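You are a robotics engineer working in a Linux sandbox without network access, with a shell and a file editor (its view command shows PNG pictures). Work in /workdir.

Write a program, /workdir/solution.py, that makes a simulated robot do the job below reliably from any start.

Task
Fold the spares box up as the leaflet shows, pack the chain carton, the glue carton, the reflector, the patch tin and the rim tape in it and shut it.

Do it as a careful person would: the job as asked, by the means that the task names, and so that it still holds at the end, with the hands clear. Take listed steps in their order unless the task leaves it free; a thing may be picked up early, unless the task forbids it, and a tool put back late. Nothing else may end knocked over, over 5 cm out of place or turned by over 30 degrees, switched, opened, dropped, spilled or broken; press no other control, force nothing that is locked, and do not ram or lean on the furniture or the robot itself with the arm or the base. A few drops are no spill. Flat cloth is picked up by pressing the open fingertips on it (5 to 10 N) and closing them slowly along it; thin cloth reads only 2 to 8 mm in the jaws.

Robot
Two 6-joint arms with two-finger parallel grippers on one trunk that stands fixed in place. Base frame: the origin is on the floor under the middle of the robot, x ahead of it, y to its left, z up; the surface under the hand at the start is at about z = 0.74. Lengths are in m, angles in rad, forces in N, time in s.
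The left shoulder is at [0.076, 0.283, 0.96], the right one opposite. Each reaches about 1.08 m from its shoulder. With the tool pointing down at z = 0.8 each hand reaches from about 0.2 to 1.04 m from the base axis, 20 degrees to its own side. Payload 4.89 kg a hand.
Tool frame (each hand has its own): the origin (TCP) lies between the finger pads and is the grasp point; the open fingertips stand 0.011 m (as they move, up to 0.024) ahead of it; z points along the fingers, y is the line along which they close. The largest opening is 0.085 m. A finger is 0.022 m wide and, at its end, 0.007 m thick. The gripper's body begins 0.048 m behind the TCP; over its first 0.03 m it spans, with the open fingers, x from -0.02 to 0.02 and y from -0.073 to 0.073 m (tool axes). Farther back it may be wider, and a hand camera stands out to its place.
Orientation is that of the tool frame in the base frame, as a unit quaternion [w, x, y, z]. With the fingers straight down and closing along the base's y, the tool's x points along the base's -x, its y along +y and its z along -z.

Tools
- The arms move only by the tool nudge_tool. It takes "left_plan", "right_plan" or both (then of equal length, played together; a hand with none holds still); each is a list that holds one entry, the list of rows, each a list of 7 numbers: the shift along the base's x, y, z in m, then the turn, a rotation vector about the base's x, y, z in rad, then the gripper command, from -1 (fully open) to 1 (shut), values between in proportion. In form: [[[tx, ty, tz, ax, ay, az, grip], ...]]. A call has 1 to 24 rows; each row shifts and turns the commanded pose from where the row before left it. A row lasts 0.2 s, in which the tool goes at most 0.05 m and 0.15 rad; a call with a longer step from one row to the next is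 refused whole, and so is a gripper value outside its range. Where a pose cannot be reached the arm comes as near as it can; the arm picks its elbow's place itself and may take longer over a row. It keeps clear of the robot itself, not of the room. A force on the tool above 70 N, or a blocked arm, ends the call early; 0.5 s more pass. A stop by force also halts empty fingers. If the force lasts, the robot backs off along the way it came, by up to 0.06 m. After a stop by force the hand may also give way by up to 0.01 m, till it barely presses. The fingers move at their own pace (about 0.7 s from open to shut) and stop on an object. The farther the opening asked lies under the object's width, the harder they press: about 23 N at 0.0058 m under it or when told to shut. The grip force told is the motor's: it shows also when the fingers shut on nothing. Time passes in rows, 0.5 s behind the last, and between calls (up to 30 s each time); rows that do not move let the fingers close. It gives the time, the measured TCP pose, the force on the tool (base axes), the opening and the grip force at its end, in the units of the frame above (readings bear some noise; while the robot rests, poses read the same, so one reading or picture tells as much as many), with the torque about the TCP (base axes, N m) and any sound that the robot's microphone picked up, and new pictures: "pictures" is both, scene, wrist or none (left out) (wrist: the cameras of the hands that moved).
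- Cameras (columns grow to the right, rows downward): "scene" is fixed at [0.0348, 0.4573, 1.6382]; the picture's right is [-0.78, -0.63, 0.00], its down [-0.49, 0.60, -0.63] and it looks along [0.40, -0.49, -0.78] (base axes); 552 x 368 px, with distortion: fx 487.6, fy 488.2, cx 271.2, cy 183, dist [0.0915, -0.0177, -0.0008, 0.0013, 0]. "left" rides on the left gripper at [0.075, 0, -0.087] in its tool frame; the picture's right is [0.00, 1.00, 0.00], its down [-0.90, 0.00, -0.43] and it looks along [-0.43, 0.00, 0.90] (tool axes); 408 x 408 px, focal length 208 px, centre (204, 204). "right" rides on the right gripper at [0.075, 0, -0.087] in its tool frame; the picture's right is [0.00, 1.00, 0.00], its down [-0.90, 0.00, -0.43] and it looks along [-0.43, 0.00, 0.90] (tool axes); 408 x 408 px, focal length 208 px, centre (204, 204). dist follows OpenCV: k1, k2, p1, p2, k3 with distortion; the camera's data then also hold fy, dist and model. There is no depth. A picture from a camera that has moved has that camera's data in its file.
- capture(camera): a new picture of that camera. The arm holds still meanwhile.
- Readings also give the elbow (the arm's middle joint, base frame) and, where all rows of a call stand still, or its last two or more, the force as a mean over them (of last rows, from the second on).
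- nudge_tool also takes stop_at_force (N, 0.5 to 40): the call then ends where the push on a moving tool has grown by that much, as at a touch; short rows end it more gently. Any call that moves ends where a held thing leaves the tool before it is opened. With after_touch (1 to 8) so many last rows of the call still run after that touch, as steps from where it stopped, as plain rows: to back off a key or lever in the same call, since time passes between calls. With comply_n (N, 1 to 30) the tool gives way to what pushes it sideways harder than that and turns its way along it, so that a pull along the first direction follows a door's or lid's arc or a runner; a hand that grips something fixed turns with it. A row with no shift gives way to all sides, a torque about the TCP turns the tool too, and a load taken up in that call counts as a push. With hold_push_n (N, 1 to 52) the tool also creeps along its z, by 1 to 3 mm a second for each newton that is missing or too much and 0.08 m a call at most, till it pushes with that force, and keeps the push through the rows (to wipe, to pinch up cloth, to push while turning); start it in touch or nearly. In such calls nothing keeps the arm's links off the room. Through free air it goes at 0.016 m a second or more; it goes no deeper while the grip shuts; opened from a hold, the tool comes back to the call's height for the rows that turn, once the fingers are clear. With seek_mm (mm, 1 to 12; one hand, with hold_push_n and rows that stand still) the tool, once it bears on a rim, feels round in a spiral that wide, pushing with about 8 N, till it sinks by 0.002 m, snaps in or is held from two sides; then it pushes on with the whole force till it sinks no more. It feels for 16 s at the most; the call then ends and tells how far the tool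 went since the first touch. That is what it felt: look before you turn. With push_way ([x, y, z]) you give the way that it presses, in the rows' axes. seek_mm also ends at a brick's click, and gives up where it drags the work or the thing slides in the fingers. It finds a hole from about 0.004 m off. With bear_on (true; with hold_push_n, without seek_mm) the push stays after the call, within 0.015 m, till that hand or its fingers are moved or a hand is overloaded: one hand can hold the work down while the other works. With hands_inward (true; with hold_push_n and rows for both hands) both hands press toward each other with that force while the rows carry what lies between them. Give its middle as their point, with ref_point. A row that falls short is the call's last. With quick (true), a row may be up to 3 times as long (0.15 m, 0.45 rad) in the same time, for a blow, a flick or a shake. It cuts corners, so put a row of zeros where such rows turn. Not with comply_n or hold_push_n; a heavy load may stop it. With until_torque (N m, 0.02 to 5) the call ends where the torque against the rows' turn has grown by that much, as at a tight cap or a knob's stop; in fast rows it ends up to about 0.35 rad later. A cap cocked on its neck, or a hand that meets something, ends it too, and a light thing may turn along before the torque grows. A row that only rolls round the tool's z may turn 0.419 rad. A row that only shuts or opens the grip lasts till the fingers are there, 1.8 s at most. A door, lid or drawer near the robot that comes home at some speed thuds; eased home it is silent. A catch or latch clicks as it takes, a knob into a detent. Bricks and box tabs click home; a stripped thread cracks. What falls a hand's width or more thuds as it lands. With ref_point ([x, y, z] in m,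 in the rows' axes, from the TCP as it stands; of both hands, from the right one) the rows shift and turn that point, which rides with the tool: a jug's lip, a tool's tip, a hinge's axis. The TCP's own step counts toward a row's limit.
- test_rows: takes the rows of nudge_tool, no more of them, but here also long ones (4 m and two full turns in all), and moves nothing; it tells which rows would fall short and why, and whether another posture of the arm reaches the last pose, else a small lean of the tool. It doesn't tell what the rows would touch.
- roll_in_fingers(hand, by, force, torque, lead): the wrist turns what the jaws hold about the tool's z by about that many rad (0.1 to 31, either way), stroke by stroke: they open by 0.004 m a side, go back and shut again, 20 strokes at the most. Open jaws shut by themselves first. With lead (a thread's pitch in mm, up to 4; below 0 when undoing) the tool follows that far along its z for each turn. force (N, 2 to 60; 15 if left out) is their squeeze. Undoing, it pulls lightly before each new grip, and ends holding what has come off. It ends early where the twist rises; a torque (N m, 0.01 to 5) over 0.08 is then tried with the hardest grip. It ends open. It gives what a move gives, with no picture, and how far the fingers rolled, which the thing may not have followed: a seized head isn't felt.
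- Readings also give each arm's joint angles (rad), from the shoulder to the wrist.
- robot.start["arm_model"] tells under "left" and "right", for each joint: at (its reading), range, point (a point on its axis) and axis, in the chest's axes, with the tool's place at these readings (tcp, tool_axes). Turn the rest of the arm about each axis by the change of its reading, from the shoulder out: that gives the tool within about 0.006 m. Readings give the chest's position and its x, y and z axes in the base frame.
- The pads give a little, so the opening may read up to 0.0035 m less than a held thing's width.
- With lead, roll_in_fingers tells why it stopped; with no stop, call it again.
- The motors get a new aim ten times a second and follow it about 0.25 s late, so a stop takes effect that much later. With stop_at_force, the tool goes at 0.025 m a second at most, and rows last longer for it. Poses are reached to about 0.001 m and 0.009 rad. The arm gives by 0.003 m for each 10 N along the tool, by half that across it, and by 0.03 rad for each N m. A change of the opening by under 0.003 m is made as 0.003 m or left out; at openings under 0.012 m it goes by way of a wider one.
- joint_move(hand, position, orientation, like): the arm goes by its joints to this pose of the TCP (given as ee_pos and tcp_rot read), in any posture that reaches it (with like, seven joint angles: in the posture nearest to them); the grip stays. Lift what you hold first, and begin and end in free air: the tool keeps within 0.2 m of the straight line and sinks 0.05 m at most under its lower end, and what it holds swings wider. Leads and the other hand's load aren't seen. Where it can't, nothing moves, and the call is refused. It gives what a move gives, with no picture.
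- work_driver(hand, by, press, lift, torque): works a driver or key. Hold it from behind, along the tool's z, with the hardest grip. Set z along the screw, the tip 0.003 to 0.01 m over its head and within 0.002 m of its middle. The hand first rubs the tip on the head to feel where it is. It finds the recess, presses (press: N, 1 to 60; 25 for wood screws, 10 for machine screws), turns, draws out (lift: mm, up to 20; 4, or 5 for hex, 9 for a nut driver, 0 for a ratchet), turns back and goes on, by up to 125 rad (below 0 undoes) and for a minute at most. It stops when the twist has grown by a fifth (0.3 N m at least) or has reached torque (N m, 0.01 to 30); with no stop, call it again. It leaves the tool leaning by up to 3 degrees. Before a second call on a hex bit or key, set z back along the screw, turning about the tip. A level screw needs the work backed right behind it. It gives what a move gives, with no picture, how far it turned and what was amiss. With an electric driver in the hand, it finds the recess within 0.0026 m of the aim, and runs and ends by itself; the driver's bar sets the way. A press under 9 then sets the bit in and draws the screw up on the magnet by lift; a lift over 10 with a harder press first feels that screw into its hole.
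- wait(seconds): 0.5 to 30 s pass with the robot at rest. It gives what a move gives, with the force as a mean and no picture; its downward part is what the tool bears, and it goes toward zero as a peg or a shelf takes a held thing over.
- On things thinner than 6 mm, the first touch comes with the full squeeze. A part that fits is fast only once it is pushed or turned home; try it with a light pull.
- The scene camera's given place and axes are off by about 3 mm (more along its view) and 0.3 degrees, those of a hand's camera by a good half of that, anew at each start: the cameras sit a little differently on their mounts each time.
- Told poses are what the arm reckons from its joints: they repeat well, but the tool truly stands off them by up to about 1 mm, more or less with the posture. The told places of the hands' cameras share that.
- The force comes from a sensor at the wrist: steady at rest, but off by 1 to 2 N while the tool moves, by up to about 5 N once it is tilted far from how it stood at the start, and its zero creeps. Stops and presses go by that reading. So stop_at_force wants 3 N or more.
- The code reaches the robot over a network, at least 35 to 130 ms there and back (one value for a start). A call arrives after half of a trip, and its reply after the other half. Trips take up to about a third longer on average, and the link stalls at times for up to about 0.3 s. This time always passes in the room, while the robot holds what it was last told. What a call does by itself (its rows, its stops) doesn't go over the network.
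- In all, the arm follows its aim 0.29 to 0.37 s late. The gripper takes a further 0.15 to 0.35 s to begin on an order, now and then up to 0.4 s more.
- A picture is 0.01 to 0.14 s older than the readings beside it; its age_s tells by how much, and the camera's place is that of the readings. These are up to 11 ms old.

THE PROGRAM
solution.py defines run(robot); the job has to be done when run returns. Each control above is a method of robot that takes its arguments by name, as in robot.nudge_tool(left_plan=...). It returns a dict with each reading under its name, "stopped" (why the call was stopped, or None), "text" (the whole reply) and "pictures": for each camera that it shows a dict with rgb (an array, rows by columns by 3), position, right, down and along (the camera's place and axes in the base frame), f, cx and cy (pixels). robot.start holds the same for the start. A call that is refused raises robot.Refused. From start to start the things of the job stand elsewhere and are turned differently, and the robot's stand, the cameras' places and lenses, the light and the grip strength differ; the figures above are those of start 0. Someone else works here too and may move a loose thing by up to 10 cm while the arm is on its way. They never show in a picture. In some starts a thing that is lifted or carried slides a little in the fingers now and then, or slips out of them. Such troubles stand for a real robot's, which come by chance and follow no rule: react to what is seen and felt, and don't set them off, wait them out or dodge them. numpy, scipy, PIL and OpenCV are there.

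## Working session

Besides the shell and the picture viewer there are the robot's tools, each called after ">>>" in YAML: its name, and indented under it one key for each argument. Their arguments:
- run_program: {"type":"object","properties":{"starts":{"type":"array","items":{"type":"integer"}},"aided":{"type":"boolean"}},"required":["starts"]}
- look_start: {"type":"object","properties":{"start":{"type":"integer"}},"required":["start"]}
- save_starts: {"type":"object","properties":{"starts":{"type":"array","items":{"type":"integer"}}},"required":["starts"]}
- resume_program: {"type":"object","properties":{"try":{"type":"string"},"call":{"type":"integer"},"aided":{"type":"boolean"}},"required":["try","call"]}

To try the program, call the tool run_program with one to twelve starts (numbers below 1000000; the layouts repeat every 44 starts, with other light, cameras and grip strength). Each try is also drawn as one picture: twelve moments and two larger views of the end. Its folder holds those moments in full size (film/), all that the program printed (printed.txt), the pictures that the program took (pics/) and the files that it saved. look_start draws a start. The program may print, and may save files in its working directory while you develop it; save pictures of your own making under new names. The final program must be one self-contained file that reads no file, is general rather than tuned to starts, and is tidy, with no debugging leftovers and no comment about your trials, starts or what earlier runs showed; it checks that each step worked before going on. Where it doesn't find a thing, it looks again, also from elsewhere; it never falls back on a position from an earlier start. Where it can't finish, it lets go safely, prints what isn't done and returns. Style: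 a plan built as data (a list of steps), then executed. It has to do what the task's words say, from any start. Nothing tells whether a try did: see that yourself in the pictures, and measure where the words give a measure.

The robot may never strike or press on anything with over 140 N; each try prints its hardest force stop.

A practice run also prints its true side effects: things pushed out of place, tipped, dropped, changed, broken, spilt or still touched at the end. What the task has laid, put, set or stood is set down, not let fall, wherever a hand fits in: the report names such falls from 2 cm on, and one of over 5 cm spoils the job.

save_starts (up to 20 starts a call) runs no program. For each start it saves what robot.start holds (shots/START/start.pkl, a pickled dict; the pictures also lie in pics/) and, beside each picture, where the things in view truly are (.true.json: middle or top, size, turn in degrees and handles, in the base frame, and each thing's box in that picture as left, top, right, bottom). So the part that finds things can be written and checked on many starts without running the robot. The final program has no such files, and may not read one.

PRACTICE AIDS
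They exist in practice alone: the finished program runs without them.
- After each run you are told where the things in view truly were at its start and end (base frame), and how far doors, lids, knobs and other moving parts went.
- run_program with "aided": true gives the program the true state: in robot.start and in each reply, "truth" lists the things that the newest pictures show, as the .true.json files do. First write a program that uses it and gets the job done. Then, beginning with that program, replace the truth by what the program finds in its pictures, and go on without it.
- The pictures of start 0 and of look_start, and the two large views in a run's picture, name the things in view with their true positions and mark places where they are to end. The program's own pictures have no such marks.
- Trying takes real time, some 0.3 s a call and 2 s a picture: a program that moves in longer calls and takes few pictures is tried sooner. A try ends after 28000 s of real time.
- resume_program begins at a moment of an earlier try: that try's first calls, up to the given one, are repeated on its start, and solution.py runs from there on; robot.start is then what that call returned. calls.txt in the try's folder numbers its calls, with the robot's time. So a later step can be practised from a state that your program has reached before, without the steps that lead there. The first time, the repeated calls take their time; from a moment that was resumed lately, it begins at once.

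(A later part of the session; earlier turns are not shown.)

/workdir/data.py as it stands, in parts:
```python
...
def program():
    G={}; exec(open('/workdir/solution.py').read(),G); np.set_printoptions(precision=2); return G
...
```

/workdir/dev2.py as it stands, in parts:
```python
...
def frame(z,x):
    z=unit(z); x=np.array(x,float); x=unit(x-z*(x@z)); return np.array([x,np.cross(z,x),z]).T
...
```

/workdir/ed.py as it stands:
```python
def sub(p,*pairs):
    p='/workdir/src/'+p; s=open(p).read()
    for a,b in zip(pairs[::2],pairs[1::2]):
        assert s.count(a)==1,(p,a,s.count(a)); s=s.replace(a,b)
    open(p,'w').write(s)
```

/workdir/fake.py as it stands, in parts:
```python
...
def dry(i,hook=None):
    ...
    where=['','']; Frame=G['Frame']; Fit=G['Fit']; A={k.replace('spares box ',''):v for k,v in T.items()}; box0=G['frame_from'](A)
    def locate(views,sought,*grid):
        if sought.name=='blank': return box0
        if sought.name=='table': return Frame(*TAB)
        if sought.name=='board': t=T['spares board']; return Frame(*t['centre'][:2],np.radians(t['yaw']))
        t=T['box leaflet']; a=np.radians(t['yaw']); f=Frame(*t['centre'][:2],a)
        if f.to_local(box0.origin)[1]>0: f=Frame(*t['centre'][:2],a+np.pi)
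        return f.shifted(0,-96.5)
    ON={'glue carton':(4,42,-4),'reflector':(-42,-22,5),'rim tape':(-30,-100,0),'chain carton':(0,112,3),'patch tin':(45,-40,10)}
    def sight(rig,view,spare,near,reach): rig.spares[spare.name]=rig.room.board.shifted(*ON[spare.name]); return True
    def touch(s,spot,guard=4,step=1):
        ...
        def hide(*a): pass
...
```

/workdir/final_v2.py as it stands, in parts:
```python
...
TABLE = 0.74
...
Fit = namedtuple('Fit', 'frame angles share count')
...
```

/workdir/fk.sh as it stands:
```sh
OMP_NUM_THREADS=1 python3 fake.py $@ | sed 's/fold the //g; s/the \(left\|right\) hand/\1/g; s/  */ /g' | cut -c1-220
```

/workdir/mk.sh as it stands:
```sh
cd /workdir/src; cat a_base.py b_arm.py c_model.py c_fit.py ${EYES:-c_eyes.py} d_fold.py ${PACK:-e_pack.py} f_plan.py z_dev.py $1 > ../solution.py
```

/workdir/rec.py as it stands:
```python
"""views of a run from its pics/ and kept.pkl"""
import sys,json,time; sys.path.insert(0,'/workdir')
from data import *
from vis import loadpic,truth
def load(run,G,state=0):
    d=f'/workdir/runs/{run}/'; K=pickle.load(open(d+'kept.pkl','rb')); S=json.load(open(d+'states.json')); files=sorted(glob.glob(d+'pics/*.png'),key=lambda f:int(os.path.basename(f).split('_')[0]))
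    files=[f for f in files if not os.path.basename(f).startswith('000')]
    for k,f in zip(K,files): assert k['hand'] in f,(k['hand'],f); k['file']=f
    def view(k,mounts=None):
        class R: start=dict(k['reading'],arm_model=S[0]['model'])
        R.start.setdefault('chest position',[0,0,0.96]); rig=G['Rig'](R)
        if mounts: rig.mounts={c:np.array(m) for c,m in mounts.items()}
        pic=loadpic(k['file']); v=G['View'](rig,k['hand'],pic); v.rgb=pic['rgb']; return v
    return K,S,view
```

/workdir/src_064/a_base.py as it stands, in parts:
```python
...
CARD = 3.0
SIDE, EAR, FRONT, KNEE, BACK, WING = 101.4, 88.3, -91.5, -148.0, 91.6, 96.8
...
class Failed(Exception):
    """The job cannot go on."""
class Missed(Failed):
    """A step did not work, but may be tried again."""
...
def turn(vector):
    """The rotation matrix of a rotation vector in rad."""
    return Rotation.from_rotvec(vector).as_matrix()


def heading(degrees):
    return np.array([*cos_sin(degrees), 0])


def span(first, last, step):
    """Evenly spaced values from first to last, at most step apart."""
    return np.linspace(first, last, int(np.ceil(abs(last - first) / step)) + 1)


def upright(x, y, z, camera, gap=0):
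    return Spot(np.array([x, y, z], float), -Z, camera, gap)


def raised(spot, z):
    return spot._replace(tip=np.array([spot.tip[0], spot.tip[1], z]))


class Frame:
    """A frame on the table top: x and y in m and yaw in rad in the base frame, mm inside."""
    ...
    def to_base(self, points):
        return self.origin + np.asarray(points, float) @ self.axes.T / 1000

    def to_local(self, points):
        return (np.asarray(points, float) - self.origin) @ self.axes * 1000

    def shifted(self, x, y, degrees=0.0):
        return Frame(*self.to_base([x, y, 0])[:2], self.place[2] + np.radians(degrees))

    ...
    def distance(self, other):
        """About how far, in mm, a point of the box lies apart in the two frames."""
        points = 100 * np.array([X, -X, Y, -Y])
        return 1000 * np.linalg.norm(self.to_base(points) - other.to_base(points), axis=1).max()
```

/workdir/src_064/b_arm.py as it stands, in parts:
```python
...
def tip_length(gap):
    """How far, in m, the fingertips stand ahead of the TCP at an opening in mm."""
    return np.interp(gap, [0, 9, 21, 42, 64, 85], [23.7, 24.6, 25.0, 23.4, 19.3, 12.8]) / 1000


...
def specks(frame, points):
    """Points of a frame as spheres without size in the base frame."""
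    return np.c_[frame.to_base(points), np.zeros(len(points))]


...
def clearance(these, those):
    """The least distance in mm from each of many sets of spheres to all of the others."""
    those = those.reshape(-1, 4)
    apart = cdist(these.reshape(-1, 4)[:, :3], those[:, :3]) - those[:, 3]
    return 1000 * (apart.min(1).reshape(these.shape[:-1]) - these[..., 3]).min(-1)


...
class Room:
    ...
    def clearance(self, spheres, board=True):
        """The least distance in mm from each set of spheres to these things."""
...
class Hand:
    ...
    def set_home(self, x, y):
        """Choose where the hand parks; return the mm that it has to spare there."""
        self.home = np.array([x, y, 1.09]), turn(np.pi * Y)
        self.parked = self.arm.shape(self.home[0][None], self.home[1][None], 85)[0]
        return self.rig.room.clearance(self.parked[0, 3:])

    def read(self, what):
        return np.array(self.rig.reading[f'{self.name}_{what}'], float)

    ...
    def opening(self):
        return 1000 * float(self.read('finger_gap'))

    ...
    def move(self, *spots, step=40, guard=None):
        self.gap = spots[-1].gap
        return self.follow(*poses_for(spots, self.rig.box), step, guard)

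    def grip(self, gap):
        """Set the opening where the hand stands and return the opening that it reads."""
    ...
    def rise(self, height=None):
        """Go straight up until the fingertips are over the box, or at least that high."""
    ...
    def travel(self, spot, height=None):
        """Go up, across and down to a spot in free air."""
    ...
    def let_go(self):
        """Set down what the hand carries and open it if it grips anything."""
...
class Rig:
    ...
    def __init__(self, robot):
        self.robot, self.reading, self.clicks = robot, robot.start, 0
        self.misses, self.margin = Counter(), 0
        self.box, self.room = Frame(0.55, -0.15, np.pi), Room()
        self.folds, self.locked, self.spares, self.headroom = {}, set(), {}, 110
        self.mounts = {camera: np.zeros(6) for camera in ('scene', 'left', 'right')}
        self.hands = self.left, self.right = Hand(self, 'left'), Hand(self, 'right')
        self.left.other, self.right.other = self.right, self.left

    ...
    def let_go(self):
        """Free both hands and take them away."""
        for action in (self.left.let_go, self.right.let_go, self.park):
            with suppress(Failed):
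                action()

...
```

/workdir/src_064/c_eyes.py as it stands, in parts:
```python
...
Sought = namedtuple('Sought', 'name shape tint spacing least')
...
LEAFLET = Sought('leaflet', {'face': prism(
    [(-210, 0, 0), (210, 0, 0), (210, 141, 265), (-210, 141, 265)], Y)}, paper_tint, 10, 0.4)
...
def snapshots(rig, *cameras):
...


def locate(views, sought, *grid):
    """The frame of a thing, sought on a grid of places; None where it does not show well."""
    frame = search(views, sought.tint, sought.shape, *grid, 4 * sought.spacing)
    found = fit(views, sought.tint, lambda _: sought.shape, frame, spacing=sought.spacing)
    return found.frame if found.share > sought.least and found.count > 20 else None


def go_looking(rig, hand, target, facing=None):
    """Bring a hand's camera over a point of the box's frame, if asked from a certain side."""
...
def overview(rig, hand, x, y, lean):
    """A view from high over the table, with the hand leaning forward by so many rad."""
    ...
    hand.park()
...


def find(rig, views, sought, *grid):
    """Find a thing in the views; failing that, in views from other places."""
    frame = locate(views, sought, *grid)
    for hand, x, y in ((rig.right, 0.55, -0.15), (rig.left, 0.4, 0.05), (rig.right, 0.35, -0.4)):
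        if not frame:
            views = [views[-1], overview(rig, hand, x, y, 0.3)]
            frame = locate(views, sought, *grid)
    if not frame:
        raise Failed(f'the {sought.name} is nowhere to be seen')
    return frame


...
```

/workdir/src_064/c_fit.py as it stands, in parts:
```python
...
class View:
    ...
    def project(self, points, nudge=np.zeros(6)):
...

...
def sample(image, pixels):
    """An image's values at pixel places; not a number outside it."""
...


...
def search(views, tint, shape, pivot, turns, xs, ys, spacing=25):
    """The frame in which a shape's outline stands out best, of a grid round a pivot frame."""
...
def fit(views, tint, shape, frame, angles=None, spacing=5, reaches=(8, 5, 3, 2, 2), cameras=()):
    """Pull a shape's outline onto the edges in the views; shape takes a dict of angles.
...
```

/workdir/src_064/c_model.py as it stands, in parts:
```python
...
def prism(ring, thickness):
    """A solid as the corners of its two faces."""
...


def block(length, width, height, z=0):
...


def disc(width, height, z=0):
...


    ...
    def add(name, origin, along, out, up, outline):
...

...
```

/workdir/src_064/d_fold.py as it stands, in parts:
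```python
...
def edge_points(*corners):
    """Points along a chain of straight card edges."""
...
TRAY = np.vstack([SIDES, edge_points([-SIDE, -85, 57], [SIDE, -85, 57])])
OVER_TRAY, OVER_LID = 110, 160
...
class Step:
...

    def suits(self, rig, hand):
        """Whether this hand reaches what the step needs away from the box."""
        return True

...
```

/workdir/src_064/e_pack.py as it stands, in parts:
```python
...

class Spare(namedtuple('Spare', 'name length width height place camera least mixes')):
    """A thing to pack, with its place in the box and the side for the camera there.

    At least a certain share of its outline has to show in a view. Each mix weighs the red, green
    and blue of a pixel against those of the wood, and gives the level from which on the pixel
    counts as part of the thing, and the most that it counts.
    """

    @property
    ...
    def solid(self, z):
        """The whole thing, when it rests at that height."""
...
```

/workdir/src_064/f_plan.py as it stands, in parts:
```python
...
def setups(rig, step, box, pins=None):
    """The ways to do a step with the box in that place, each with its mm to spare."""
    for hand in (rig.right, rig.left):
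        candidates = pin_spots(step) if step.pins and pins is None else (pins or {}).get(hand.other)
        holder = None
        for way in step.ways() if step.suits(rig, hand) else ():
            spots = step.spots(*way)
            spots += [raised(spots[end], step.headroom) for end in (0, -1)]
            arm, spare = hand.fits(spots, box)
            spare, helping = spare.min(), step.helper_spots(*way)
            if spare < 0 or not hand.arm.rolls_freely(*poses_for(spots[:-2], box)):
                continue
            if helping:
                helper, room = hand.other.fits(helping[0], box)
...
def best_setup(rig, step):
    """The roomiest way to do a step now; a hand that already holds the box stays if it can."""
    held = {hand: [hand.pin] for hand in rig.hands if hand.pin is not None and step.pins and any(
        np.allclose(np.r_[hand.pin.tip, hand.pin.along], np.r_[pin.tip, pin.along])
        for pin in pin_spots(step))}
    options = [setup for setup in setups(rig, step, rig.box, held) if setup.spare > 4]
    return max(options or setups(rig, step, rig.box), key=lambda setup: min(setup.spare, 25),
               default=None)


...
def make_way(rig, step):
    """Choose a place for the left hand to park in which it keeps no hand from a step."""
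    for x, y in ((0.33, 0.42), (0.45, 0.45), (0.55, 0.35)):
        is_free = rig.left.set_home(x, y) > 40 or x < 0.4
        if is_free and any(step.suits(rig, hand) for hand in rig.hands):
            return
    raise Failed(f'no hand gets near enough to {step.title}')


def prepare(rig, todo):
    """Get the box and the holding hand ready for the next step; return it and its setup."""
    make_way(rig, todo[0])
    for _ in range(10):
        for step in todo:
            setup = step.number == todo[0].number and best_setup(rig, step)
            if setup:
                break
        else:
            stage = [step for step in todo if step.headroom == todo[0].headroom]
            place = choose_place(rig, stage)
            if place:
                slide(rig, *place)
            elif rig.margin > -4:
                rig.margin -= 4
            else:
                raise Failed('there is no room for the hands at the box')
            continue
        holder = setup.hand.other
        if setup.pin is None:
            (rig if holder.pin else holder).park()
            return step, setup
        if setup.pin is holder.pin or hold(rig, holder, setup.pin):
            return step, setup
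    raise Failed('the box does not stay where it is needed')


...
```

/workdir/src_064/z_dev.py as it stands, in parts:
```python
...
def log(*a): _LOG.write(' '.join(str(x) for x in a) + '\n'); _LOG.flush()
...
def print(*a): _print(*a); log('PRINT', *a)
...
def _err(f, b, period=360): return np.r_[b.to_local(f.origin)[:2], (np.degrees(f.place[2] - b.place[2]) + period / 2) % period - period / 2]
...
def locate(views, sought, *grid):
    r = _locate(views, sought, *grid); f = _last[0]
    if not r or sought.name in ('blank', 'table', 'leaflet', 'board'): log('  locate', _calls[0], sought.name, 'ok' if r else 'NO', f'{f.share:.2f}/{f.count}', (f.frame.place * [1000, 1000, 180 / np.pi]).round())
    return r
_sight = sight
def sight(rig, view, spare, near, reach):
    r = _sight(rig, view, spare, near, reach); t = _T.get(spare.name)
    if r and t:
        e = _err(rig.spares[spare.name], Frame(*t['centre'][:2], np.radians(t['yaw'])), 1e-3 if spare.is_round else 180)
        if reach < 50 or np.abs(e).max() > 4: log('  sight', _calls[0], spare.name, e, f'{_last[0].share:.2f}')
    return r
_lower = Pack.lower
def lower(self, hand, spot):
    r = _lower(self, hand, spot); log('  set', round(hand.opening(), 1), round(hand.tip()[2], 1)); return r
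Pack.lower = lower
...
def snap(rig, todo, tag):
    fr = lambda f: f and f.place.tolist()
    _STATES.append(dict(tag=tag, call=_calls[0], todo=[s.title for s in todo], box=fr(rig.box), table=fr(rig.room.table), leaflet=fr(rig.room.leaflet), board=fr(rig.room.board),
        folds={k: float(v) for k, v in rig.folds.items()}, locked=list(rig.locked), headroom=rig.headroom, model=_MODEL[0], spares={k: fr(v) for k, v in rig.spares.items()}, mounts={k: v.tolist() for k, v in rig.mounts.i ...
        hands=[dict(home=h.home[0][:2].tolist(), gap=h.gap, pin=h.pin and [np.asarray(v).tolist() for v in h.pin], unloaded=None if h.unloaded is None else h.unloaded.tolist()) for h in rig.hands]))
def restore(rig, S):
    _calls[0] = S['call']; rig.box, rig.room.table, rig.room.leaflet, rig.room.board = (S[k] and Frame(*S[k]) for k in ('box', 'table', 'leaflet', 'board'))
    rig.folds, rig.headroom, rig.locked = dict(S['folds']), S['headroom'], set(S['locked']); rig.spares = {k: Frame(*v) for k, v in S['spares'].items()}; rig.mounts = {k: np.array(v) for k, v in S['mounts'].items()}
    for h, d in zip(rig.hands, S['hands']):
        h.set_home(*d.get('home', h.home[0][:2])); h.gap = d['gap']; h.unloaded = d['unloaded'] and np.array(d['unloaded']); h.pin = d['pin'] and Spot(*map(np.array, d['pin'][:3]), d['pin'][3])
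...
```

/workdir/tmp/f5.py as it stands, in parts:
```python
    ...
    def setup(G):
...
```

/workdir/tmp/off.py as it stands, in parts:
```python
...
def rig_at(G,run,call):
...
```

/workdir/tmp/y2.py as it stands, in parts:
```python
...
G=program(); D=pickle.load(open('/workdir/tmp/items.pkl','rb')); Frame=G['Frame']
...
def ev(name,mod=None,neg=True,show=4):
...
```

View /workdir/tmp/a.png

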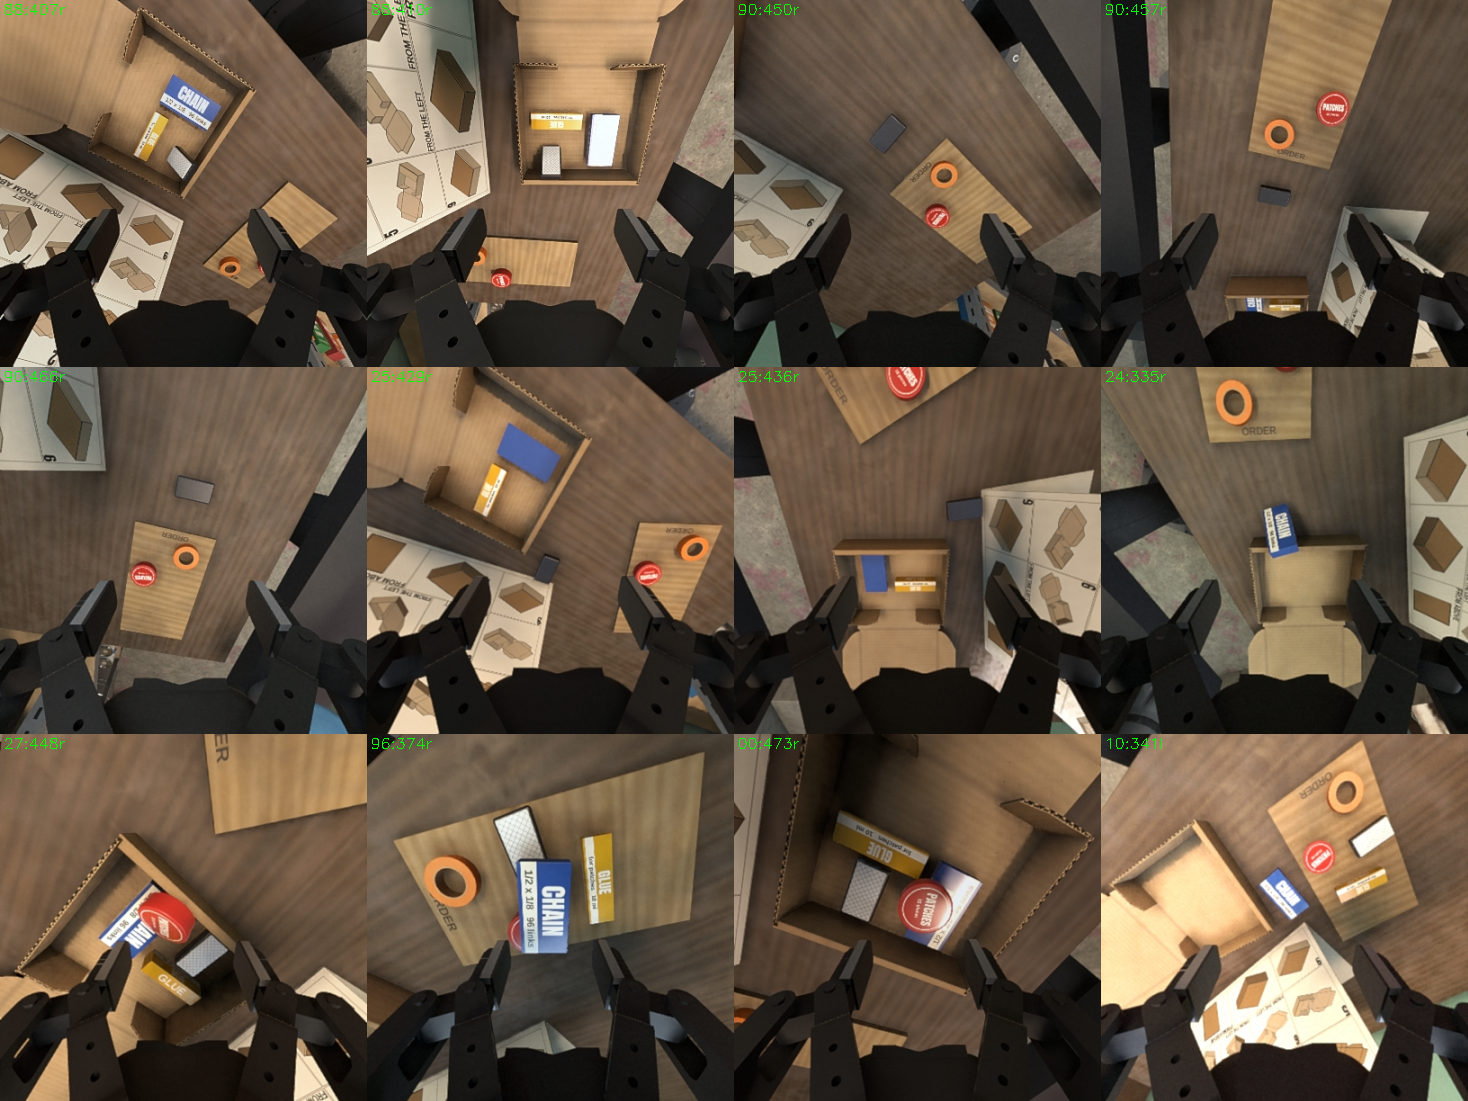

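```bash
cd /workdir; cat tmp/y2.py; sed -n 1,15p data.py; grep -B4 -A4 "limit\|70 N" runs/057_start515/log.txt | cut -c1-200
```

```text
from off import *
import copy
from multiprocessing import Pool
G=program(); D=pickle.load(open('/workdir/tmp/items.pkl','rb')); Frame=G['Frame']
class Rg: pass
HIDE='h' in sys.argv; INBOX='b' in sys.argv
def mk(d):
    v=object.__new__(G['View']); v.__dict__.update(copy.deepcopy(d['view'])); rig=Rg(); rig.room=Rg(); rig.room.board=Frame(*d['board']); rig.box=Frame(*d['box'])
    rig.spares={n:Frame(*c,y) for n,(c,y) in d['all'].items()}; return v,rig
def one(a):
    i,name,mod,neg=a; d=D[i]; v,rig=mk(d); sp=[s for s in G['SPARES'] if s.name==name][0]; sp=mod(sp) if mod else sp; true=rig.spares[name]
    z=G['ground_at'](rig,true)
    if HIDE and d['leaflet']: v.hide(G['LEAFLET'].shape,Frame(*d['leaflet']))
    if (z==3)!=INBOX: return None
    for solid,f in G['others'](rig,sp): v.hide(solid,f)
    if neg: v.hide({'a':G['block'](sp.length+8,sp.width+8,sp.height,z)},true)
    near=rig.room.board if neg else true.shifted(3,-2,5); turns=[0] if sp.is_round else G['span'](-90,90,6)
    for sh in ((G['span'](-160,160,4),) if neg else (G['span'](-12,12,4),G['span'](-8,8,4))):
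        so=sp.sought(rig,z); fr=G['search']([v],so.tint,so.shape,near,turns,sh,sh,4*so.spacing); f=G['fit']([v],so.tint,lambda _:so.shape,fr,spacing=so.spacing); near=f.frame
    return (f.share if f.count>20 else 0),np.linalg.norm(true.to_local(near.origin)[:2]),d['run'][-2:],d['call'],d['items'][name][2],i
def ev(name,mod=None,neg=True,show=4):
    idx=[i for i,d in enumerate(D) if name in d['items']]
    with Pool(2) as p:
        P=[r for r in p.map(one,[(i,name,mod,False) for i in idx]) if r]; N=[r for r in p.map(one,[(i,name,mod,True) for i in idx[::2]]) if r] if neg else []
    s=np.array([r[0] for r in P]); e=np.array([r[1] for r in P])
    print(name,len(P),'share',np.percentile(s,[0,5,20,50]),'err',np.percentile(e,[50,90,100]),'neg',np.sort([r[0] for r in N])[::-1][:5],'worst',[(r[2],r[3],round(r[0],2),round(r[1],1)) for r in sorted(P)[:show]],flush=True); return P,N
if __name__=='__main__':
    for s in G['SPARES']: ev(s.name)
"""kept pictures with true box frame and true folds"""
import pickle, glob, os, sys, numpy as np, cv2
sys.path.insert(0,'/workdir'); os.chdir('/workdir/tmp')
np.set_printoptions(precision=2, suppress=True, linewidth=200)
def program():
    G={}; exec(open('/workdir/solution.py').read(),G); np.set_printoptions(precision=2); return G
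def myname(n): return n.replace('left','far').replace('right','near').replace('lid wing','wing').replace('lid flap','flap')
def kept(run,G):
    K=pickle.load(open(f'/workdir/runs/{run}/kept.pkl','rb')); true={}; box=None
    for k in K:
        T=k['T']; true.update({myname(n):t['now'] for n,t in T.items() if 'now' in t}); k['true']=dict(true); k['run']=run
        k['fresh']='spares box' in T
        if k['fresh']: box=G['frame_from'](T)
        k['box']=box
    return K
> wall top over and the inner wall down l sp26 pin[-30   0]/90 calls 260 273
   ! 291 heard: click, click
  true wt=84 iw=96 fw=90 fs=89
> back wall up r sp63 pin[-30 -20]/0 calls 296 312
   ! stop 330 stopped in row 1 (left hand): the force on the tool passed its limit at 70 N (the readings are from after the 
  seen bw=6 l=12 f=10 | true 
> pack the chain carton l sp72 calls 343 344
  sight 349 chain carton [-0.9  0.1 -0.1] 0.79
  set 46.1 6.0
```

```bash
cd /workdir/tmp; cat > y5.py <<'P'
from y2 import *
Sp=G['Spare']; sh0=Sp.shape
def shape(s,z): return s.solid(z) if s.name=='reflector' and s.least<0.7 else sh0(s,z)
Sp.shape=shape
def m1(s): return s._replace(least=0.6,mixes=[G['PALE']])
def m2(s): return s._replace(least=0.6,mixes=[(-1,0,1,0.25,0.16)])
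def m3(s): return s._replace(least=0.6,mixes=[(-1,0.5,0.5,0.15,0.16)])
def m4(s): return s._replace(least=0.6,mixes=[(-0.5,0,0.5,0.15,0.16)])
for m in (None,m1,m2,m3,m4): ev('reflector',m,show=2)
for run,calls in (('063_start490',(450,453,457,460,463,466,470)),('063_start525',(429,432,436))):
    K,S,view=load(run,G)
    for c in calls:
        rig,k,st=rig_at(G,run,c); k=[q for q in K if q['call']==c][0]; t=k['T'].get('reflector')
        if not t: continue
        true=Frame(*t['centre'][:2],np.radians(t['yaw'])); out=[]
        for m in (m1,m2,m3,m4):
            sp=m(G['SPARES'][2]); r=G['sight'](rig,view(k,st['mounts']),sp._replace(least=0.1),true.shifted(50,-30,20),160)
            f=G['_last'][0]; out.append(f"{f.share:.2f}/{f.count} e{np.linalg.norm(true.to_local(f.frame.origin)[:2]):.0f}")
        print(run[-3:],c,out)
P
time OMP_NUM_THREADS=1 python3 y5.py 2>&1 | cut -c1-230
```

```text
reflector 102 share [0.   0.98 0.99 1.  ] err [ 1.59  3.07 18.13] neg [0.66 0.64 0.59 0.59 0.58] worst [('77', 368, np.float64(0.0), np.float64(18.1)), ('50', 373, np.float64(0.6), np.float64(4.7))]
reflector 102 share [0.   0.35 0.42 0.44] err [ 7.18 11.1  44.56] neg [0.74 0.71 0.7  0.65 0.62] worst [('77', 368, np.float64(0.0), np.float64(44.6)), ('86', 356, np.float64(0.33), np.float64(8.8))]
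reflector 102 share [0.   0.4  0.42 0.45] err [ 6.37  9.09 29.74] neg [0.84 0.75 0.71 0.71 0.64] worst [('77', 368, np.float64(0.0), np.float64(29.7)), ('77', 30, np.float64(0.38), np.float64(6.2))]
reflector 102 share [0.   0.39 0.43 0.45] err [ 6.66  9.38 29.44] neg [0.75 0.7  0.69 0.62 0.61] worst [('77', 368, np.float64(0.0), np.float64(29.4)), ('44', 343, np.float64(0.37), np.float64(7.0))]
reflector 102 share [0.   0.32 0.4  0.42] err [ 7.19 12.3  17.79] neg [0.69 0.48 0.45 0.34 0.32] worst [('77', 368, np.float64(0.0), np.float64(17.8)), ('53', 304, np.float64(0.14), np.float64(7.0))]
490 450 ['0.74/56 e2', '0.93/56 e2', '0.78/56 e3', '0.71/56 e2']
490 453 ['0.58/55 e1', '0.79/55 e1', '0.66/55 e1', '0.41/55 e2']
490 457 ['0.56/58 e9', '0.62/58 e1', '0.59/58 e8', '0.49/58 e9']
490 460 ['0.62/57 e5', '0.77/56 e3', '0.75/56 e4', '0.55/56 e3']
490 463 ['0.76/56 e2', '0.91/56 e2', '0.77/56 e3', '0.74/56 e2']
490 466 ['0.56/55 e1', '0.88/55 e0', '0.65/55 e1', '0.43/55 e2']
490 470 ['0.59/58 e8', '0.59/58 e7', '0.61/58 e8', '0.54/58 e9']
525 429 ['0.79/37 e9', '0.97/38 e8', '0.97/38 e9', '0.66/37 e11']
525 432 ['0.58/42 e7', '0.68/42 e5', '0.57/41 e6', '0.58/41 e7']
525 436 ['0.60/42 e7', '0.89/42 e4', '0.76/42 e4', '0.53/42 e6']
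real	1m20.743s
user	2m12.008s
sys	0m3.657s
```

```bash
cd /workdir; python3 - <<'P'
from ed import sub
s=open('src/e_pack.py').read()
head=s[:s.index('class Spare(')]
new_top='''# How a part of a thing shows. At least a certain share of its outline has to be seen. Each mix
# weighs the red, green and blue of a pixel against those of the wood, and gives the level from
# which on the pixel counts as part of the thing, and the most that it counts.
Look = namedtuple('Look', 'part least mixes')

# Where a thing lies, and at what height it rests.
Lying = namedtuple('Lying', 'frame z')


class Spare(namedtuple('Spare', 'name length width height place camera looks')):
    """A thing to pack, with its place in the box and the side for the camera there."""

    @property
    def is_round(self):
        return self.length == self.width

    def shape(self, z, part='whole'):
        """The thing or a part of it, when it rests at that height."""
        top = z + self.height
        if part == 'face':
            return {part: block(self.length - 6, self.width - 6, 0.1, top)}
        if part == 'ring':
            sector = np.array([25 * X, 25 * heading(20), 16 * heading(20), 16 * X]) + top * Z
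            return {angle: prism(sector @ turn(np.radians(angle) * Z).T, -0.1 * Z)
                    for angle in range(0, 360, 20)}
        if self.is_round:
            return {part: disc(self.width, self.height, z)}
        return {part: block(self.length, self.width, self.height, z)}

    def sought(self, rig, look, z):
        """How the thing looks beside the wood of the board and the card of the lid."""
        grid = np.array(list(product(span(-75, 75, 10), span(-140, 140, 10), [6])))
        wood = np.vstack([rig.room.board.to_base(grid), rig.box.to_base(grid + 140 * Y)])
        mixes = np.float32(look.mixes)

        def tint(view):
            tones = [*sample(view.logs, view.project(wood)), np.nanmedian(view.logs, (0, 1))]
            logs = view.logs - np.nanmedian(tones, 0)
            return np.clip((logs @ mixes[:, :3].T - mixes[:, 3]).max(-1), 0, mixes[:, 4].max())

        return Sought(self.name, self.shape(z, look.part), tint, 2, look.least)

    def packed(self, box):
        return Lying(box.shifted(*self.place, 90 * (self.camera @ Y)), CARD)


PALE = (-1, 1, 0, 0.05, 0.16)
SPARES = [
    Spare('chain carton', 90, 46, 22, (40, -26), Y, [Look('whole', 0.58, [PALE])]),
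    Spare('glue carton', 86, 26, 20, (-43, 10), X,
          [Look('whole', 0.6, [PALE, (0, 1, -1, 0.08, 0.16), (0, 0.5, 0, 0.08, 0.16)])]),
    Spare('reflector', 64, 36, 18, (-42, -41), Y,
          [Look('face', 0.75, [(0, 0, 0.25, 0, 0.16)]),
           Look('whole', 0.75, [(-1, 0, 1, 0.25, 0.16)])]),
    Spare('patch tin', 52, 52, 19, (38, 52), Y,
          [Look('whole', 0.42, [(1, -2, 1, 0.35, 0.16), (0, 0, 0.4, 0.12, 0.16)])]),
    Spare('rim tape', 50, 50, 17, (-38, 54), Y,
          [Look('ring', 0.45, [(0.8, 0, 0, -0.1, 0.4), (0.9, -0.3, -0.3, -0.08, 0.4)])]),
]


def is_in_box(rig, frame):
    return (np.abs(rig.box.to_local(frame.origin)[:2]) < [SIDE, BACK]).all()


def ground_at(rig, frame):
    """The height of what lies under a place: the board, the box's floor or the table."""
    if (np.abs(rig.room.board.to_local(frame.origin)[:2]) < [88, 153]).all():
        return 9
    return CARD if is_in_box(rig, frame) else 0


def others(rig, spare):
    """The other spares whose places are known, as solids with their frames."""
    places = {**rig.spares, **{other.name: other.packed(rig.box) for other in rig.packed}}
    return [(other.shape(places[other.name].z), places[other.name].frame)
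            for other in SPARES if other is not spare and other.name in places]


def rims(rig, spare, box):
    """Specks along the edges of the other spares and the top of the box's walls."""
    return np.vstack([specks(box, TRAY), *(
        specks(frame, edge_points(*ring, ring[0]))
        for solid, frame in others(rig, spare) for ring in solid['whole'])])


def heights(rig, spare, frame):
    """The heights at which a spare may rest: on the ground, or on what it overlaps."""
    u, v, _ = np.abs(frame.to_local(rims(rig, spare, rig.box)[:, :3])).T
    inside = np.minimum(spare.length / 2 - u, spare.width / 2 - v)
    overlap = (spare.width / 2 - np.hypot(u, v) if spare.is_round else inside).max()
    is_propped = overlap > 4 and spare.name in rig.origins
    return [ground_at(rig, frame) + z for z in ((0, 10, 20, 30) if is_propped else (0,))]


def sight(rig, view, spare, near, reach, strict=1):
    """Note where a spare lies if the view shows it within so many mm of a place."""
    view = deepcopy(view)
    for shape, frame in [*others(rig, spare), (LEAFLET.shape, rig.room.leaflet)]:
        view.hide(shape, frame)
    turns = [0] if spare.is_round else span(-90, 90, 6)
    wide, close = span(-reach, reach, 4), span(-12, 12, 4)
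    for look in spare.looks:
        look = look._replace(least=strict * look.least)
        sought = spare.sought(rig, look, ground_at(rig, near))
        rough = search([view], sought.tint, sought.shape, near, turns, wide, wide, 8)
        fits = {z: locate([view], spare.sought(rig, look, z), rough, turns, close, close)
                for z in heights(rig, spare, rough)}
        z = max(filter(fits.get, fits), key=lambda z: fits[z].share, default=None)
        if z is not None:
            rig.spares[spare.name] = Lying(fits[z].frame, z)
            return True
    return False


def find_spares(rig, hand, spares, near):
    """Find spares round a place, if need be from several sides and then less strictly."""
    sides = (None, 160), (Y, 160), (-Y, 320), (X, 320)
    for strict, (facing, reach) in product((1, 0.8), sides):
        go_looking(rig, hand, rig.box.to_local(near.origin), facing)
        view, = snapshots(rig, hand.name)
        spares = [spare for spare in spares if not sight(rig, view, spare, near, reach, strict)]
        if not spares:
            return
    raise Failed(f'the {spares[0].name} is nowhere to be seen')


class Pack(Step):
    """Take a spare from where it lies and set it down at its place in the box."""
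    CARRY = 80

    def __init__(self, number, spare):
        super().__init__(number)
        self.title, self.spare = f'pack the {spare.name}', spare

    def ways(self):
        return [(self.spare.camera,), (-self.spare.camera,)]

    def spots(self, camera):
        return [upright(*self.spare.place, z, camera, self.spare.width) for z in (CARD + 4, 160)]

    def room_away(self, rig, hand, box):
        return self.grasp(rig, hand, box)[1]

    def grasp(self, rig, hand, box):
        """The roomiest grasp of the spare, in its own frame, and the arm's mm to spare there."""
        spare, (frame, z) = self.spare, rig.spares[self.spare.name]
        spots = [upright(0, 0, z + 4, heading(angle), spare.width + slack)
                 for slack in (18, 10) for angle in range(0, 360, 30 if spare.is_round else 180)]
        spheres, room = hand.fits(spots, frame, board=False)
        room = np.minimum(room, hand.fits([raised(spot, 100) for spot in spots], frame)[1])
        fingers = clearance(spheres, rims(rig, spare, rig.box if is_in_box(rig, frame) else box)) + 4
        merit = np.minimum(room, 30) + 4 * np.minimum(fingers, 10) + [spot.gap for spot in spots]
        room = np.where(fingers > 0, room, 0)
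        best = np.where(room > 0, merit, -np.inf).argmax()
        return spots[best], room[best]

    def on_spare(self, rig, grasp, lying):
        """A grasp in the box's frame, so high that the fingertips end there once shut."""
        growth = 1000 * (tip_length(self.spare.width) - tip_length(grasp.gap))
        tip = rig.box.to_local(lying.frame.to_base((lying.z + 4 + growth) * Z))
        return grasp._replace(tip=tip, camera=lying.frame.axes @ grasp.camera @ rig.box.axes)

    def check_held(self, hand):
        if not -7 < hand.opening() - self.spare.width < 8:
            raise Missed(f'the {self.spare.name} is not between the fingers')

    def pick(self, rig, hand, grasp):
        """Take the spare, after a last look from just above."""
        spare, lying = self.spare, rig.spares[self.spare.name]
        hover = raised(self.on_spare(rig, grasp, lying), 100)
        hand.travel(hover)
        if not sight(rig, *snapshots(rig, hand.name), spare, lying.frame, 12) and (
                not rig.misses[self]):
            raise Missed(f'the {spare.name} is not where it was')
        spot = self.on_spare(rig, grasp, rig.spares[spare.name])
        if spot.camera @ hover.camera < 0.9:
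            raise Missed(f'the {spare.name} has been turned')
        hand.move(raised(spot, max(65, spot.tip[2] + 40)))
        if hand.move(spot, step=5, guard=7):
            if hand.tip()[2] > spot.tip[2] + 8 and rig.misses[self] < 2:
                raise Missed(f'the fingers do not get round the {spare.name}')
            hand.move(raised(spot, hand.tip()[2] + 3))
        hand.grip(spare.width - 12)
        self.check_held(hand)
        hand.carrying = spare.name

    def lower(self, hand, spot, height):
        """Feel down with the spare until it rests; tell whether it has got as low as a spot."""
        z = spot.tip[2]
        hand.move(raised(spot, height))
        touch = (hand.touch(raised(spot, z + 25), guard=6, step=5)
                 or hand.touch(raised(spot, z - 6), step=2))
        self.check_held(hand)
        return touch is None or touch < z + 11

    def put_back(self, rig, hand, grasp, why):
        """Set the spare down where it was first taken from."""
        spot = self.on_spare(rig, grasp._replace(gap=hand.gap), rig.origins[self.spare.name])
        hand.travel(raised(spot, OVER_TRAY), height=OVER_TRAY)
        self.lower(hand, spot, OVER_TRAY)
        raise Missed(f'the {self.spare.name} {why}')

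    def carry(self, rig, hand, camera):
        """Bring the spare to its place, unless it is held askew or something is in its way."""
        grasp, _ = self.grasp(rig, hand, rig.box)
        self.pick(rig, hand, grasp)
        lying = rig.spares[self.spare.name]
        rig.origins.setdefault(self.spare.name, lying)
        if lying.z > ground_at(rig, lying.frame) + 9:
            self.put_back(rig, hand, grasp, 'did not lie flat')
        place = self.spots(camera)[0]._replace(gap=hand.gap)
        hand.travel(raised(place, self.CARRY), height=self.CARRY)
        self.check_held(hand)
        seen = fit(snapshots(rig, hand.name), card_tint, panels, rig.box, rig.folds)
        if seen.share < 0.7 or seen.frame.distance(rig.box) > 13:
            look(rig, hand)
            hand.travel(raised(place, self.CARRY), height=self.CARRY)
        if not self.lower(hand, place, self.CARRY):
            self.put_back(rig, hand, grasp, 'does not go down to the floor')

    def do(self, rig, hand, camera):
        try:
            self.carry(rig, hand, camera)
        except Missed:
            near = rig.box.shifted(*hand.tip()[:2])
            hand.let_go()
            find_spares(rig, hand, [self.spare], near)
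            raise
        hand.carrying = None
        hand.grip(self.spare.width + 7)
        hand.rise(110)

    def check(self, rig, hand):
        """The spare was felt to rest on the floor; it must have stayed behind there."""
        if abs(hand.opening() - hand.gap) > 2.5:
            raise Missed(f'the {self.spare.name} has not been let go')
        rig.packed.append(self.spare)
'''
open('src/e_pack.py','w').write(head+new_top)
sub('c_eyes.py','''    """The frame of a thing, sought on a grid of places; None where it does not show well."""''','''    """The fit of a thing that is sought on a grid of places; None where it does not show well."""''',
"    return found.frame if found.share","    return found if found.share",
'''    frame = locate(views, sought, *grid)
    for hand, x, y''','''    found = locate(views, sought, *grid)
    for hand, x, y''',
'''        if not frame:
            views = [views[-1], overview(rig, hand, x, y, 0.3)]
            frame = locate(views, sought, *grid)
    if not frame:
        raise Failed(f'the {sought.name} is nowhere to be seen')
    return frame''','''        if not found:
            views = [views[-1], overview(rig, hand, x, y, 0.3)]
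            found = locate(views, sought, *grid)
    if not found:
        raise Failed(f'the {sought.name} is nowhere to be seen')
    return found.frame''')
sub('d_fold.py','''    def suits(self, rig, hand):
        """Whether this hand reaches what the step needs away from the box."""
        return True''','''    def room_away(self, rig, hand, box):
        """The mm that this hand has to spare at what the step needs away from the box."""
        return np.inf''')
sub('f_plan.py',"if step.suits(rig, hand) else ()","if step.room_away(rig, hand, box) > 0 else ()",
'''    return max(options or setups(rig, step, rig.box), key=lambda setup: min(setup.spare, 25),
               default=None)''','''    return max(options or setups(rig, step, rig.box), default=None,
               key=lambda setup: min(setup.spare, step.room_away(rig, setup.hand, rig.box), 25))''',
'''    for x, y in ((0.33, 0.42), (0.45, 0.45), (0.55, 0.35)):
        is_free = rig.left.set_home(x, y) > 40 or x < 0.4
        if is_free and any(step.suits(rig, hand) for hand in rig.hands):
            return
    raise Failed(f'no hand gets near enough to {step.title}')
''','''    for x, y in ((0.33, 0.42), (0.45, 0.45), (0.55, 0.35), (0.33, 0.42)):
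        is_free = rig.left.set_home(x, y) > 40 or x < 0.4
        if is_free and any(step.room_away(rig, hand, rig.box) > 0 for hand in rig.hands):
            return
''',
"raise Failed('there is no room for the hands at the box')","raise Failed(f'there is no room for the hands to {todo[0].title}')")
sub('b_arm.py','''        self.folds, self.locked, self.spares, self.headroom = {}, set(), {}, 110
''','''        self.folds, self.locked, self.headroom = {}, set(), 110
        self.spares, self.origins, self.packed = {}, {}, []
''')
P
cat ed.py; cat res.py | head -30
```

```text
def sub(p,*pairs):
    p='/workdir/src/'+p; s=open(p).read()
    for a,b in zip(pairs[::2],pairs[1::2]):
        assert s.count(a)==1,(p,a,s.count(a)); s=s.replace(a,b)
    open(p,'w').write(s)
"""python3 res.py RUNPREFIX 'tag substring' [LAST] [extra.py] -> builds solution.py for resume, prints try and call"""
import sys, json, glob, os
run=sorted(glob.glob(f'/workdir/runs/{sys.argv[1]}*'))[-1]
S=[s for s in json.load(open(run+'/states.json')) if sys.argv[2] in s['tag']][0]
src=f'STATE = {S!r}\n'
for a in sys.argv[3:]: src+=open(a).read() if a.endswith('.py') else f'LAST = {a}\n'
open('/workdir/tmp/extra.py','w').write(src); os.system('sh /workdir/mk.sh /workdir/tmp/extra.py')
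print(os.path.basename(run), S['call'], S['tag'])
```

```bash
cd /workdir; python3 - <<'P'
from ed import sub
sub('z_dev.py',"""    if not r or sought.name in ('blank', 'table', 'leaflet', 'board'): log(""","""    if sought.name in ('blank', 'table', 'leaflet', 'board'): log(""",
"""def sight(rig, view, spare, near, reach):
    r = _sight(rig, view, spare, near, reach); t = _T.get(spare.name)
    if r and t:
        e = _err(rig.spares[spare.name], Frame(*t['centre'][:2], np.radians(t['yaw'])), 1e-3 if spare.is_round else 180)
        if reach < 50 or np.abs(e).max() > 4: log('  sight', _calls[0], spare.name, e, f'{_last[0].share:.2f}')
""","""def sight(rig, view, spare, near, reach, strict=1):
    r = _sight(rig, view, spare, near, reach, strict); t = _T.get(spare.name)
    if not r: log('  sight NO', _calls[0], spare.name, f'{_last[0].share:.2f}/{_last[0].count}')
    if r and t:
        L = rig.spares[spare.name]; e = _err(L.frame, Frame(*t['centre'][:2], np.radians(t['yaw'])), 1e-3 if spare.is_round else 180); z = 1000 * (t['centre'][2] - TABLE) - spare.height / 2
        if np.abs(e).max() > 4 or abs(z - L.z) > 3 or L.z > 9: log('  sight', _calls[0], spare.name, e, f'z {L.z} true {z:.0f} {_last[0].share:.2f}')
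""",
"""def lower(self, hand, spot):
    r = _lower(self, hand, spot);""","""def lower(self, hand, spot, height):
    r = _lower(self, hand, spot, height);""",
"spares={k: fr(v) for k, v in rig.spares.items()}","spares={k: fr(v.frame) for k, v in rig.spares.items()}",
"rig.spares = {k: Frame(*v) for k, v in S['spares'].items()};","rig.spares = {k: Lying(Frame(*v), ground_at(rig, Frame(*v))) for k, v in S['spares'].items()}; rig.packed = [s for s in SPARES if S['todo'] and f'pack the {s.name}' not in S['todo']];")
s=open('fake.py').read()
s=s.replace("def locate(views,sought,*grid):\n","def locate(*a): return Fit(locate0(*a),{},1,200)\n    def locate0(views,sought,*grid):\n")
s=s.replace("def sight(rig,view,spare,near,reach): rig.spares[spare.name]=rig.room.board.shifted(*ON[spare.name]); return True","def sight(rig,view,spare,near,reach,strict=1): rig.spares[spare.name]=G['Lying'](rig.room.board.shifted(*ON[spare.name]),9); return True")
open('fake.py','w').write(s)
P
sh mk.sh; cd tmp; cat > y6.py <<'P'
from off import *
import copy
from multiprocessing import Pool
G=program(); D=pickle.load(open('/workdir/tmp/items.pkl','rb')); Frame=G['Frame']
O={}; exec(open('/workdir/final_v2.py').read(),O)
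class Rg: pass
def mk(P,d,new):
    v=object.__new__(P['View']); v.__dict__.update(copy.deepcopy(d['view'])); rig=Rg(); rig.room=Rg(); F=P['Frame']; rig.room.board=F(*d['board']); rig.box=F(*d['box']); rig.room.leaflet=F(*(d['leaflet'] or (3,3,0)))
    rig.spares={n:F(*c,y) for n,(c,y) in d['all'].items()}; rig.packed=[]; rig.origins={}
    if new: rig.spares={n:P['Lying'](f,P['ground_at'](rig,f)) for n,f in rig.spares.items()}
    return v,rig
def one(a):
    i,name,mode=a; d=D[i]; out=[]
    for P,new in ((O,0),(G,1)):
        v,rig=mk(P,d,new); sp=[s for s in P['SPARES'] if s.name==name][0]; fr=lambda:rig.spares[name].frame if new else rig.spares[name]; true=fr(); z=P['ground_at'](rig,true)
        if z==3: return None
        if mode=='neg': v.hide({'a':P['block'](sp.length+8,sp.width+8,sp.height,z)},true)
        ok=P['_sight' if new else 'sight'](rig,v,sp,*((true.shifted(3,-2,5),12) if mode=='near' else (rig.room.board,160)))
        out.append(np.linalg.norm(true.to_local(fr().origin)[:2]) if ok else np.nan)
    return out
with Pool(2) as p:
    for s in G['SPARES']:
        idx=[i for i,d in enumerate(D) if s.name in d['items']]
        for mode in ('near','far','neg'):
            R=np.array([r for r in p.map(one,[(i,s.name,mode) for i in idx[::1 if mode=='near' else 2]]) if r])
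            print(s.name,mode,len(R),'found old/new',np.isfinite(R).sum(0),*(('err50/90/max',*[np.nanpercentile(R[:,k],[50,90,100]).round(1) for k in (0,1)]) if mode!='neg' else ()),flush=True)
P
time OMP_NUM_THREADS=1 python3 y6.py 2>&1 | cut -c1-200
```

```text
chain carton near 57 found old/new [55 57] err50/90/max [1.9 4.3 7.3] [1.8 4.3 7.3]
chain carton far 28 found old/new [28 28] err50/90/max [1.7 2.8 4. ] [1.7 2.8 4. ]
chain carton neg 28 found old/new [1 1]
glue carton near 82 found old/new [82 82] err50/90/max [1.5 2.4 3.4] [1.5 2.4 3.4]
glue carton far 45 found old/new [44 44] err50/90/max [1.3 2.4 3.4] [1.3 2.4 3.4]
glue carton neg 45 found old/new [1 1]
reflector near 102 found old/new [100 100] err50/90/max [1.5 3.  7.3] [1.5 3.  7.3]
reflector far 52 found old/new [50 50] err50/90/max [1.5 2.9 4.9] [1.5 2.9 4.9]
reflector neg 52 found old/new [0 0]
patch tin near 123 found old/new [123 123] err50/90/max [1.6 3.3 9.3] [1.6 3.3 8.8]
patch tin far 62 found old/new [62 62] err50/90/max [1.6 3.2 4.1] [1.6 3.2 4. ]
patch tin neg 62 found old/new [0 0]
rim tape near 114 found old/new [111 112] err50/90/max [ 1.4  3.1 11. ] [ 1.4  3.1 11. ]
rim tape far 58 found old/new [55 56] err50/90/max [ 1.4  2.7 11. ] [ 1.4  2.8 11. ]
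rim tape neg 58 found old/new [1 1]
real	3m8.001s
user	5m45.003s
sys	0m6.763s
```

```bash
cd /workdir/tmp; cat > y7.py <<'P'
from off import *
import re
from multiprocessing import Pool
G=program(); Frame=G['Frame']
def one(run):
    K,S,view=load(run,G); L=[]; dropped=set()
    for a,k in enumerate(K):
        if not k['step'].startswith('pack'): continue
        name=k['step'][9:]
        if k['hand']=='scene' and K[a-1]['call']==k['call']-1 and K[a-1]['step']==k['step']: dropped.add(name); L.append(f'\n{run[-3:]} {name}:'); n=0; continue
        t=k['T'].get(name)
        if name not in dropped or not t or t['centre'][2]>0.81 or k['hand']=='scene': continue
        rig,_,st=rig_at(G,run,k['call']); sp=[s for s in G['SPARES'] if s.name==name][0]; rig.origins[name]=1; n+=1
        if n>4: continue
        true=Frame(*t['centre'][:2],np.radians(t['yaw'])); z=1000*(t['centre'][2]-0.74)-sp.height/2
        r=G['_sight'](rig,view(k,st['mounts']),sp,true.shifted(12,-9,20),100); l=rig.spares[name]
        L.append(f"[z{z:.0f} "+(f"{l.z} e{np.linalg.norm(true.to_local(l.frame.origin)[:2]):.0f}]" if r else 'NO]'))
    return ' '.join(L)
with Pool(2) as p:
    for l in p.imap(one,[f'063_start{s}' for s in (488,490,493,494,496,498,500,510,514,524,525,527)]): print(l,end='')
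P
OMP_NUM_THREADS=1 python3 y7.py 2>&1 | cut -c1-200; cd ..; sh fk.sh > tmp/fk1.txt; grep -c . tmp/fk1.txt; grep -i "stopped\|again\|Trace\|@" tmp/fk1.txt | cut -c1-200; sh fk.sh 51 84 157 | cut -c1-150
```

```text
488 glue carton: [z0 0 e3] [z0 0 e0] [z0 0 e2] 
488 reflector: [z25 NO] [z25 3.0 e0] [z25 NO] [z25 NO]
490 chain carton: [z0 0 e2] [z0 NO] [z0 0 e2] 
490 reflector: [z0 0 e2] [z0 0 e1] [z0 NO] [z0 0 e3]
493 chain carton: [z3 NO] [z3 3.0 e0] [z3 3.0 e2] [z3 3.0 e2] 
493 glue carton: [z0 0 e1] [z0 NO] [z0 0 e1]
494 patch tin: [z-0 0 e0] [z-0 0 e2] [z-0 0 e0] 
494 rim tape: [z-0 0 e1] [z-0 0 e2] [z-0 0 e1]
496 chain carton: [z28 29 e1] [z28 NO] [z28 29 e2] [z28 9 e16]
498 chain carton: [z6 0 e4] [z6 NO] [z6 0 e3] 
498 reflector: [z0 0 e1] [z0 0 e4] [z0 0 e1] 
498 patch tin: [z-0 0 e2] [z-0 0 e2] [z-0 0 e2]
500 chain carton: [z5 0 e3] [z5 0 e7] [z5 0 e3] 
500 glue carton: [z3 3.0 e3] [z3 3.0 e3] [z3 3.0 e3] 
500 reflector: [z3 3.0 e1] [z3 3.0 e0] [z3 3.0 e1] 
500 patch tin: [z25 NO] [z25 33.0 e2] [z25 NO] [z25 13.0 e7]
510 chain carton: [z0 0 e1] [z0 0 e30]
514 chain carton: [z0 0 e2] [z0 0 e33] [z0 0 e1] [z0 0 e3] 
514 patch tin: [z-0 0 e2] [z-0 0 e1] [z-0 0 e1]
524 chain carton: [z32 NO] [z32 NO] [z32 10 e10] [z32 NO]
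525 chain carton: [z3 3.0 e5] [z3 3.0 e5] [z3 3.0 e3] 
525 glue carton: [z3 3.0 e1] [z3 3.0 e1] [z3 3.0 e1] 
525 reflector: [z0 0 e8] [z0 NO] [z0 0 e4] [z0 NO]
527 chain carton: [z3 3.0 e0] [z3 3.0 e4] [z3 3.0 e2] 
527 glue carton: [z3 0 e3] [z3 NO] [z3 0 e0] 
527 patch tin: [z40 33.0 e2] [z40 NO] [z40 3.0 e19] [z39 33.0 e2]
44
51/7 l|rrll|lllr n235 20s sp7 arm 29 room 4 l [-15 -0] 0;r [-90 -0] -8;Stopped, as there is no room for the hands to pack the chain carton @pre pack t
84/40 lrrrrlllrrrrrr n252 3s sp3 arm 14 room 13 Stopped, as right IK q=[0.7 1.1 0.4 1.5 1.6 0.9] @pack the rim tape
157/25 llll|rlllrlrrrrrr|rrr n403 6s sp4 arm 16 room 18 r [ -30 -100] 0;r [0 0] 24
```

```bash
cd /workdir; sh mk.sh /workdir/tmp/inject.py; python3 -c "import ast;ast.parse(open('solution.py').read())"; tail -3 solution.py | cut -c1-100
```

```text
            raise Missed(f'the {name} slipped out of the fingers')
    return _follow(self, tcps, tools, step, guard)
Hand.follow = follow
```

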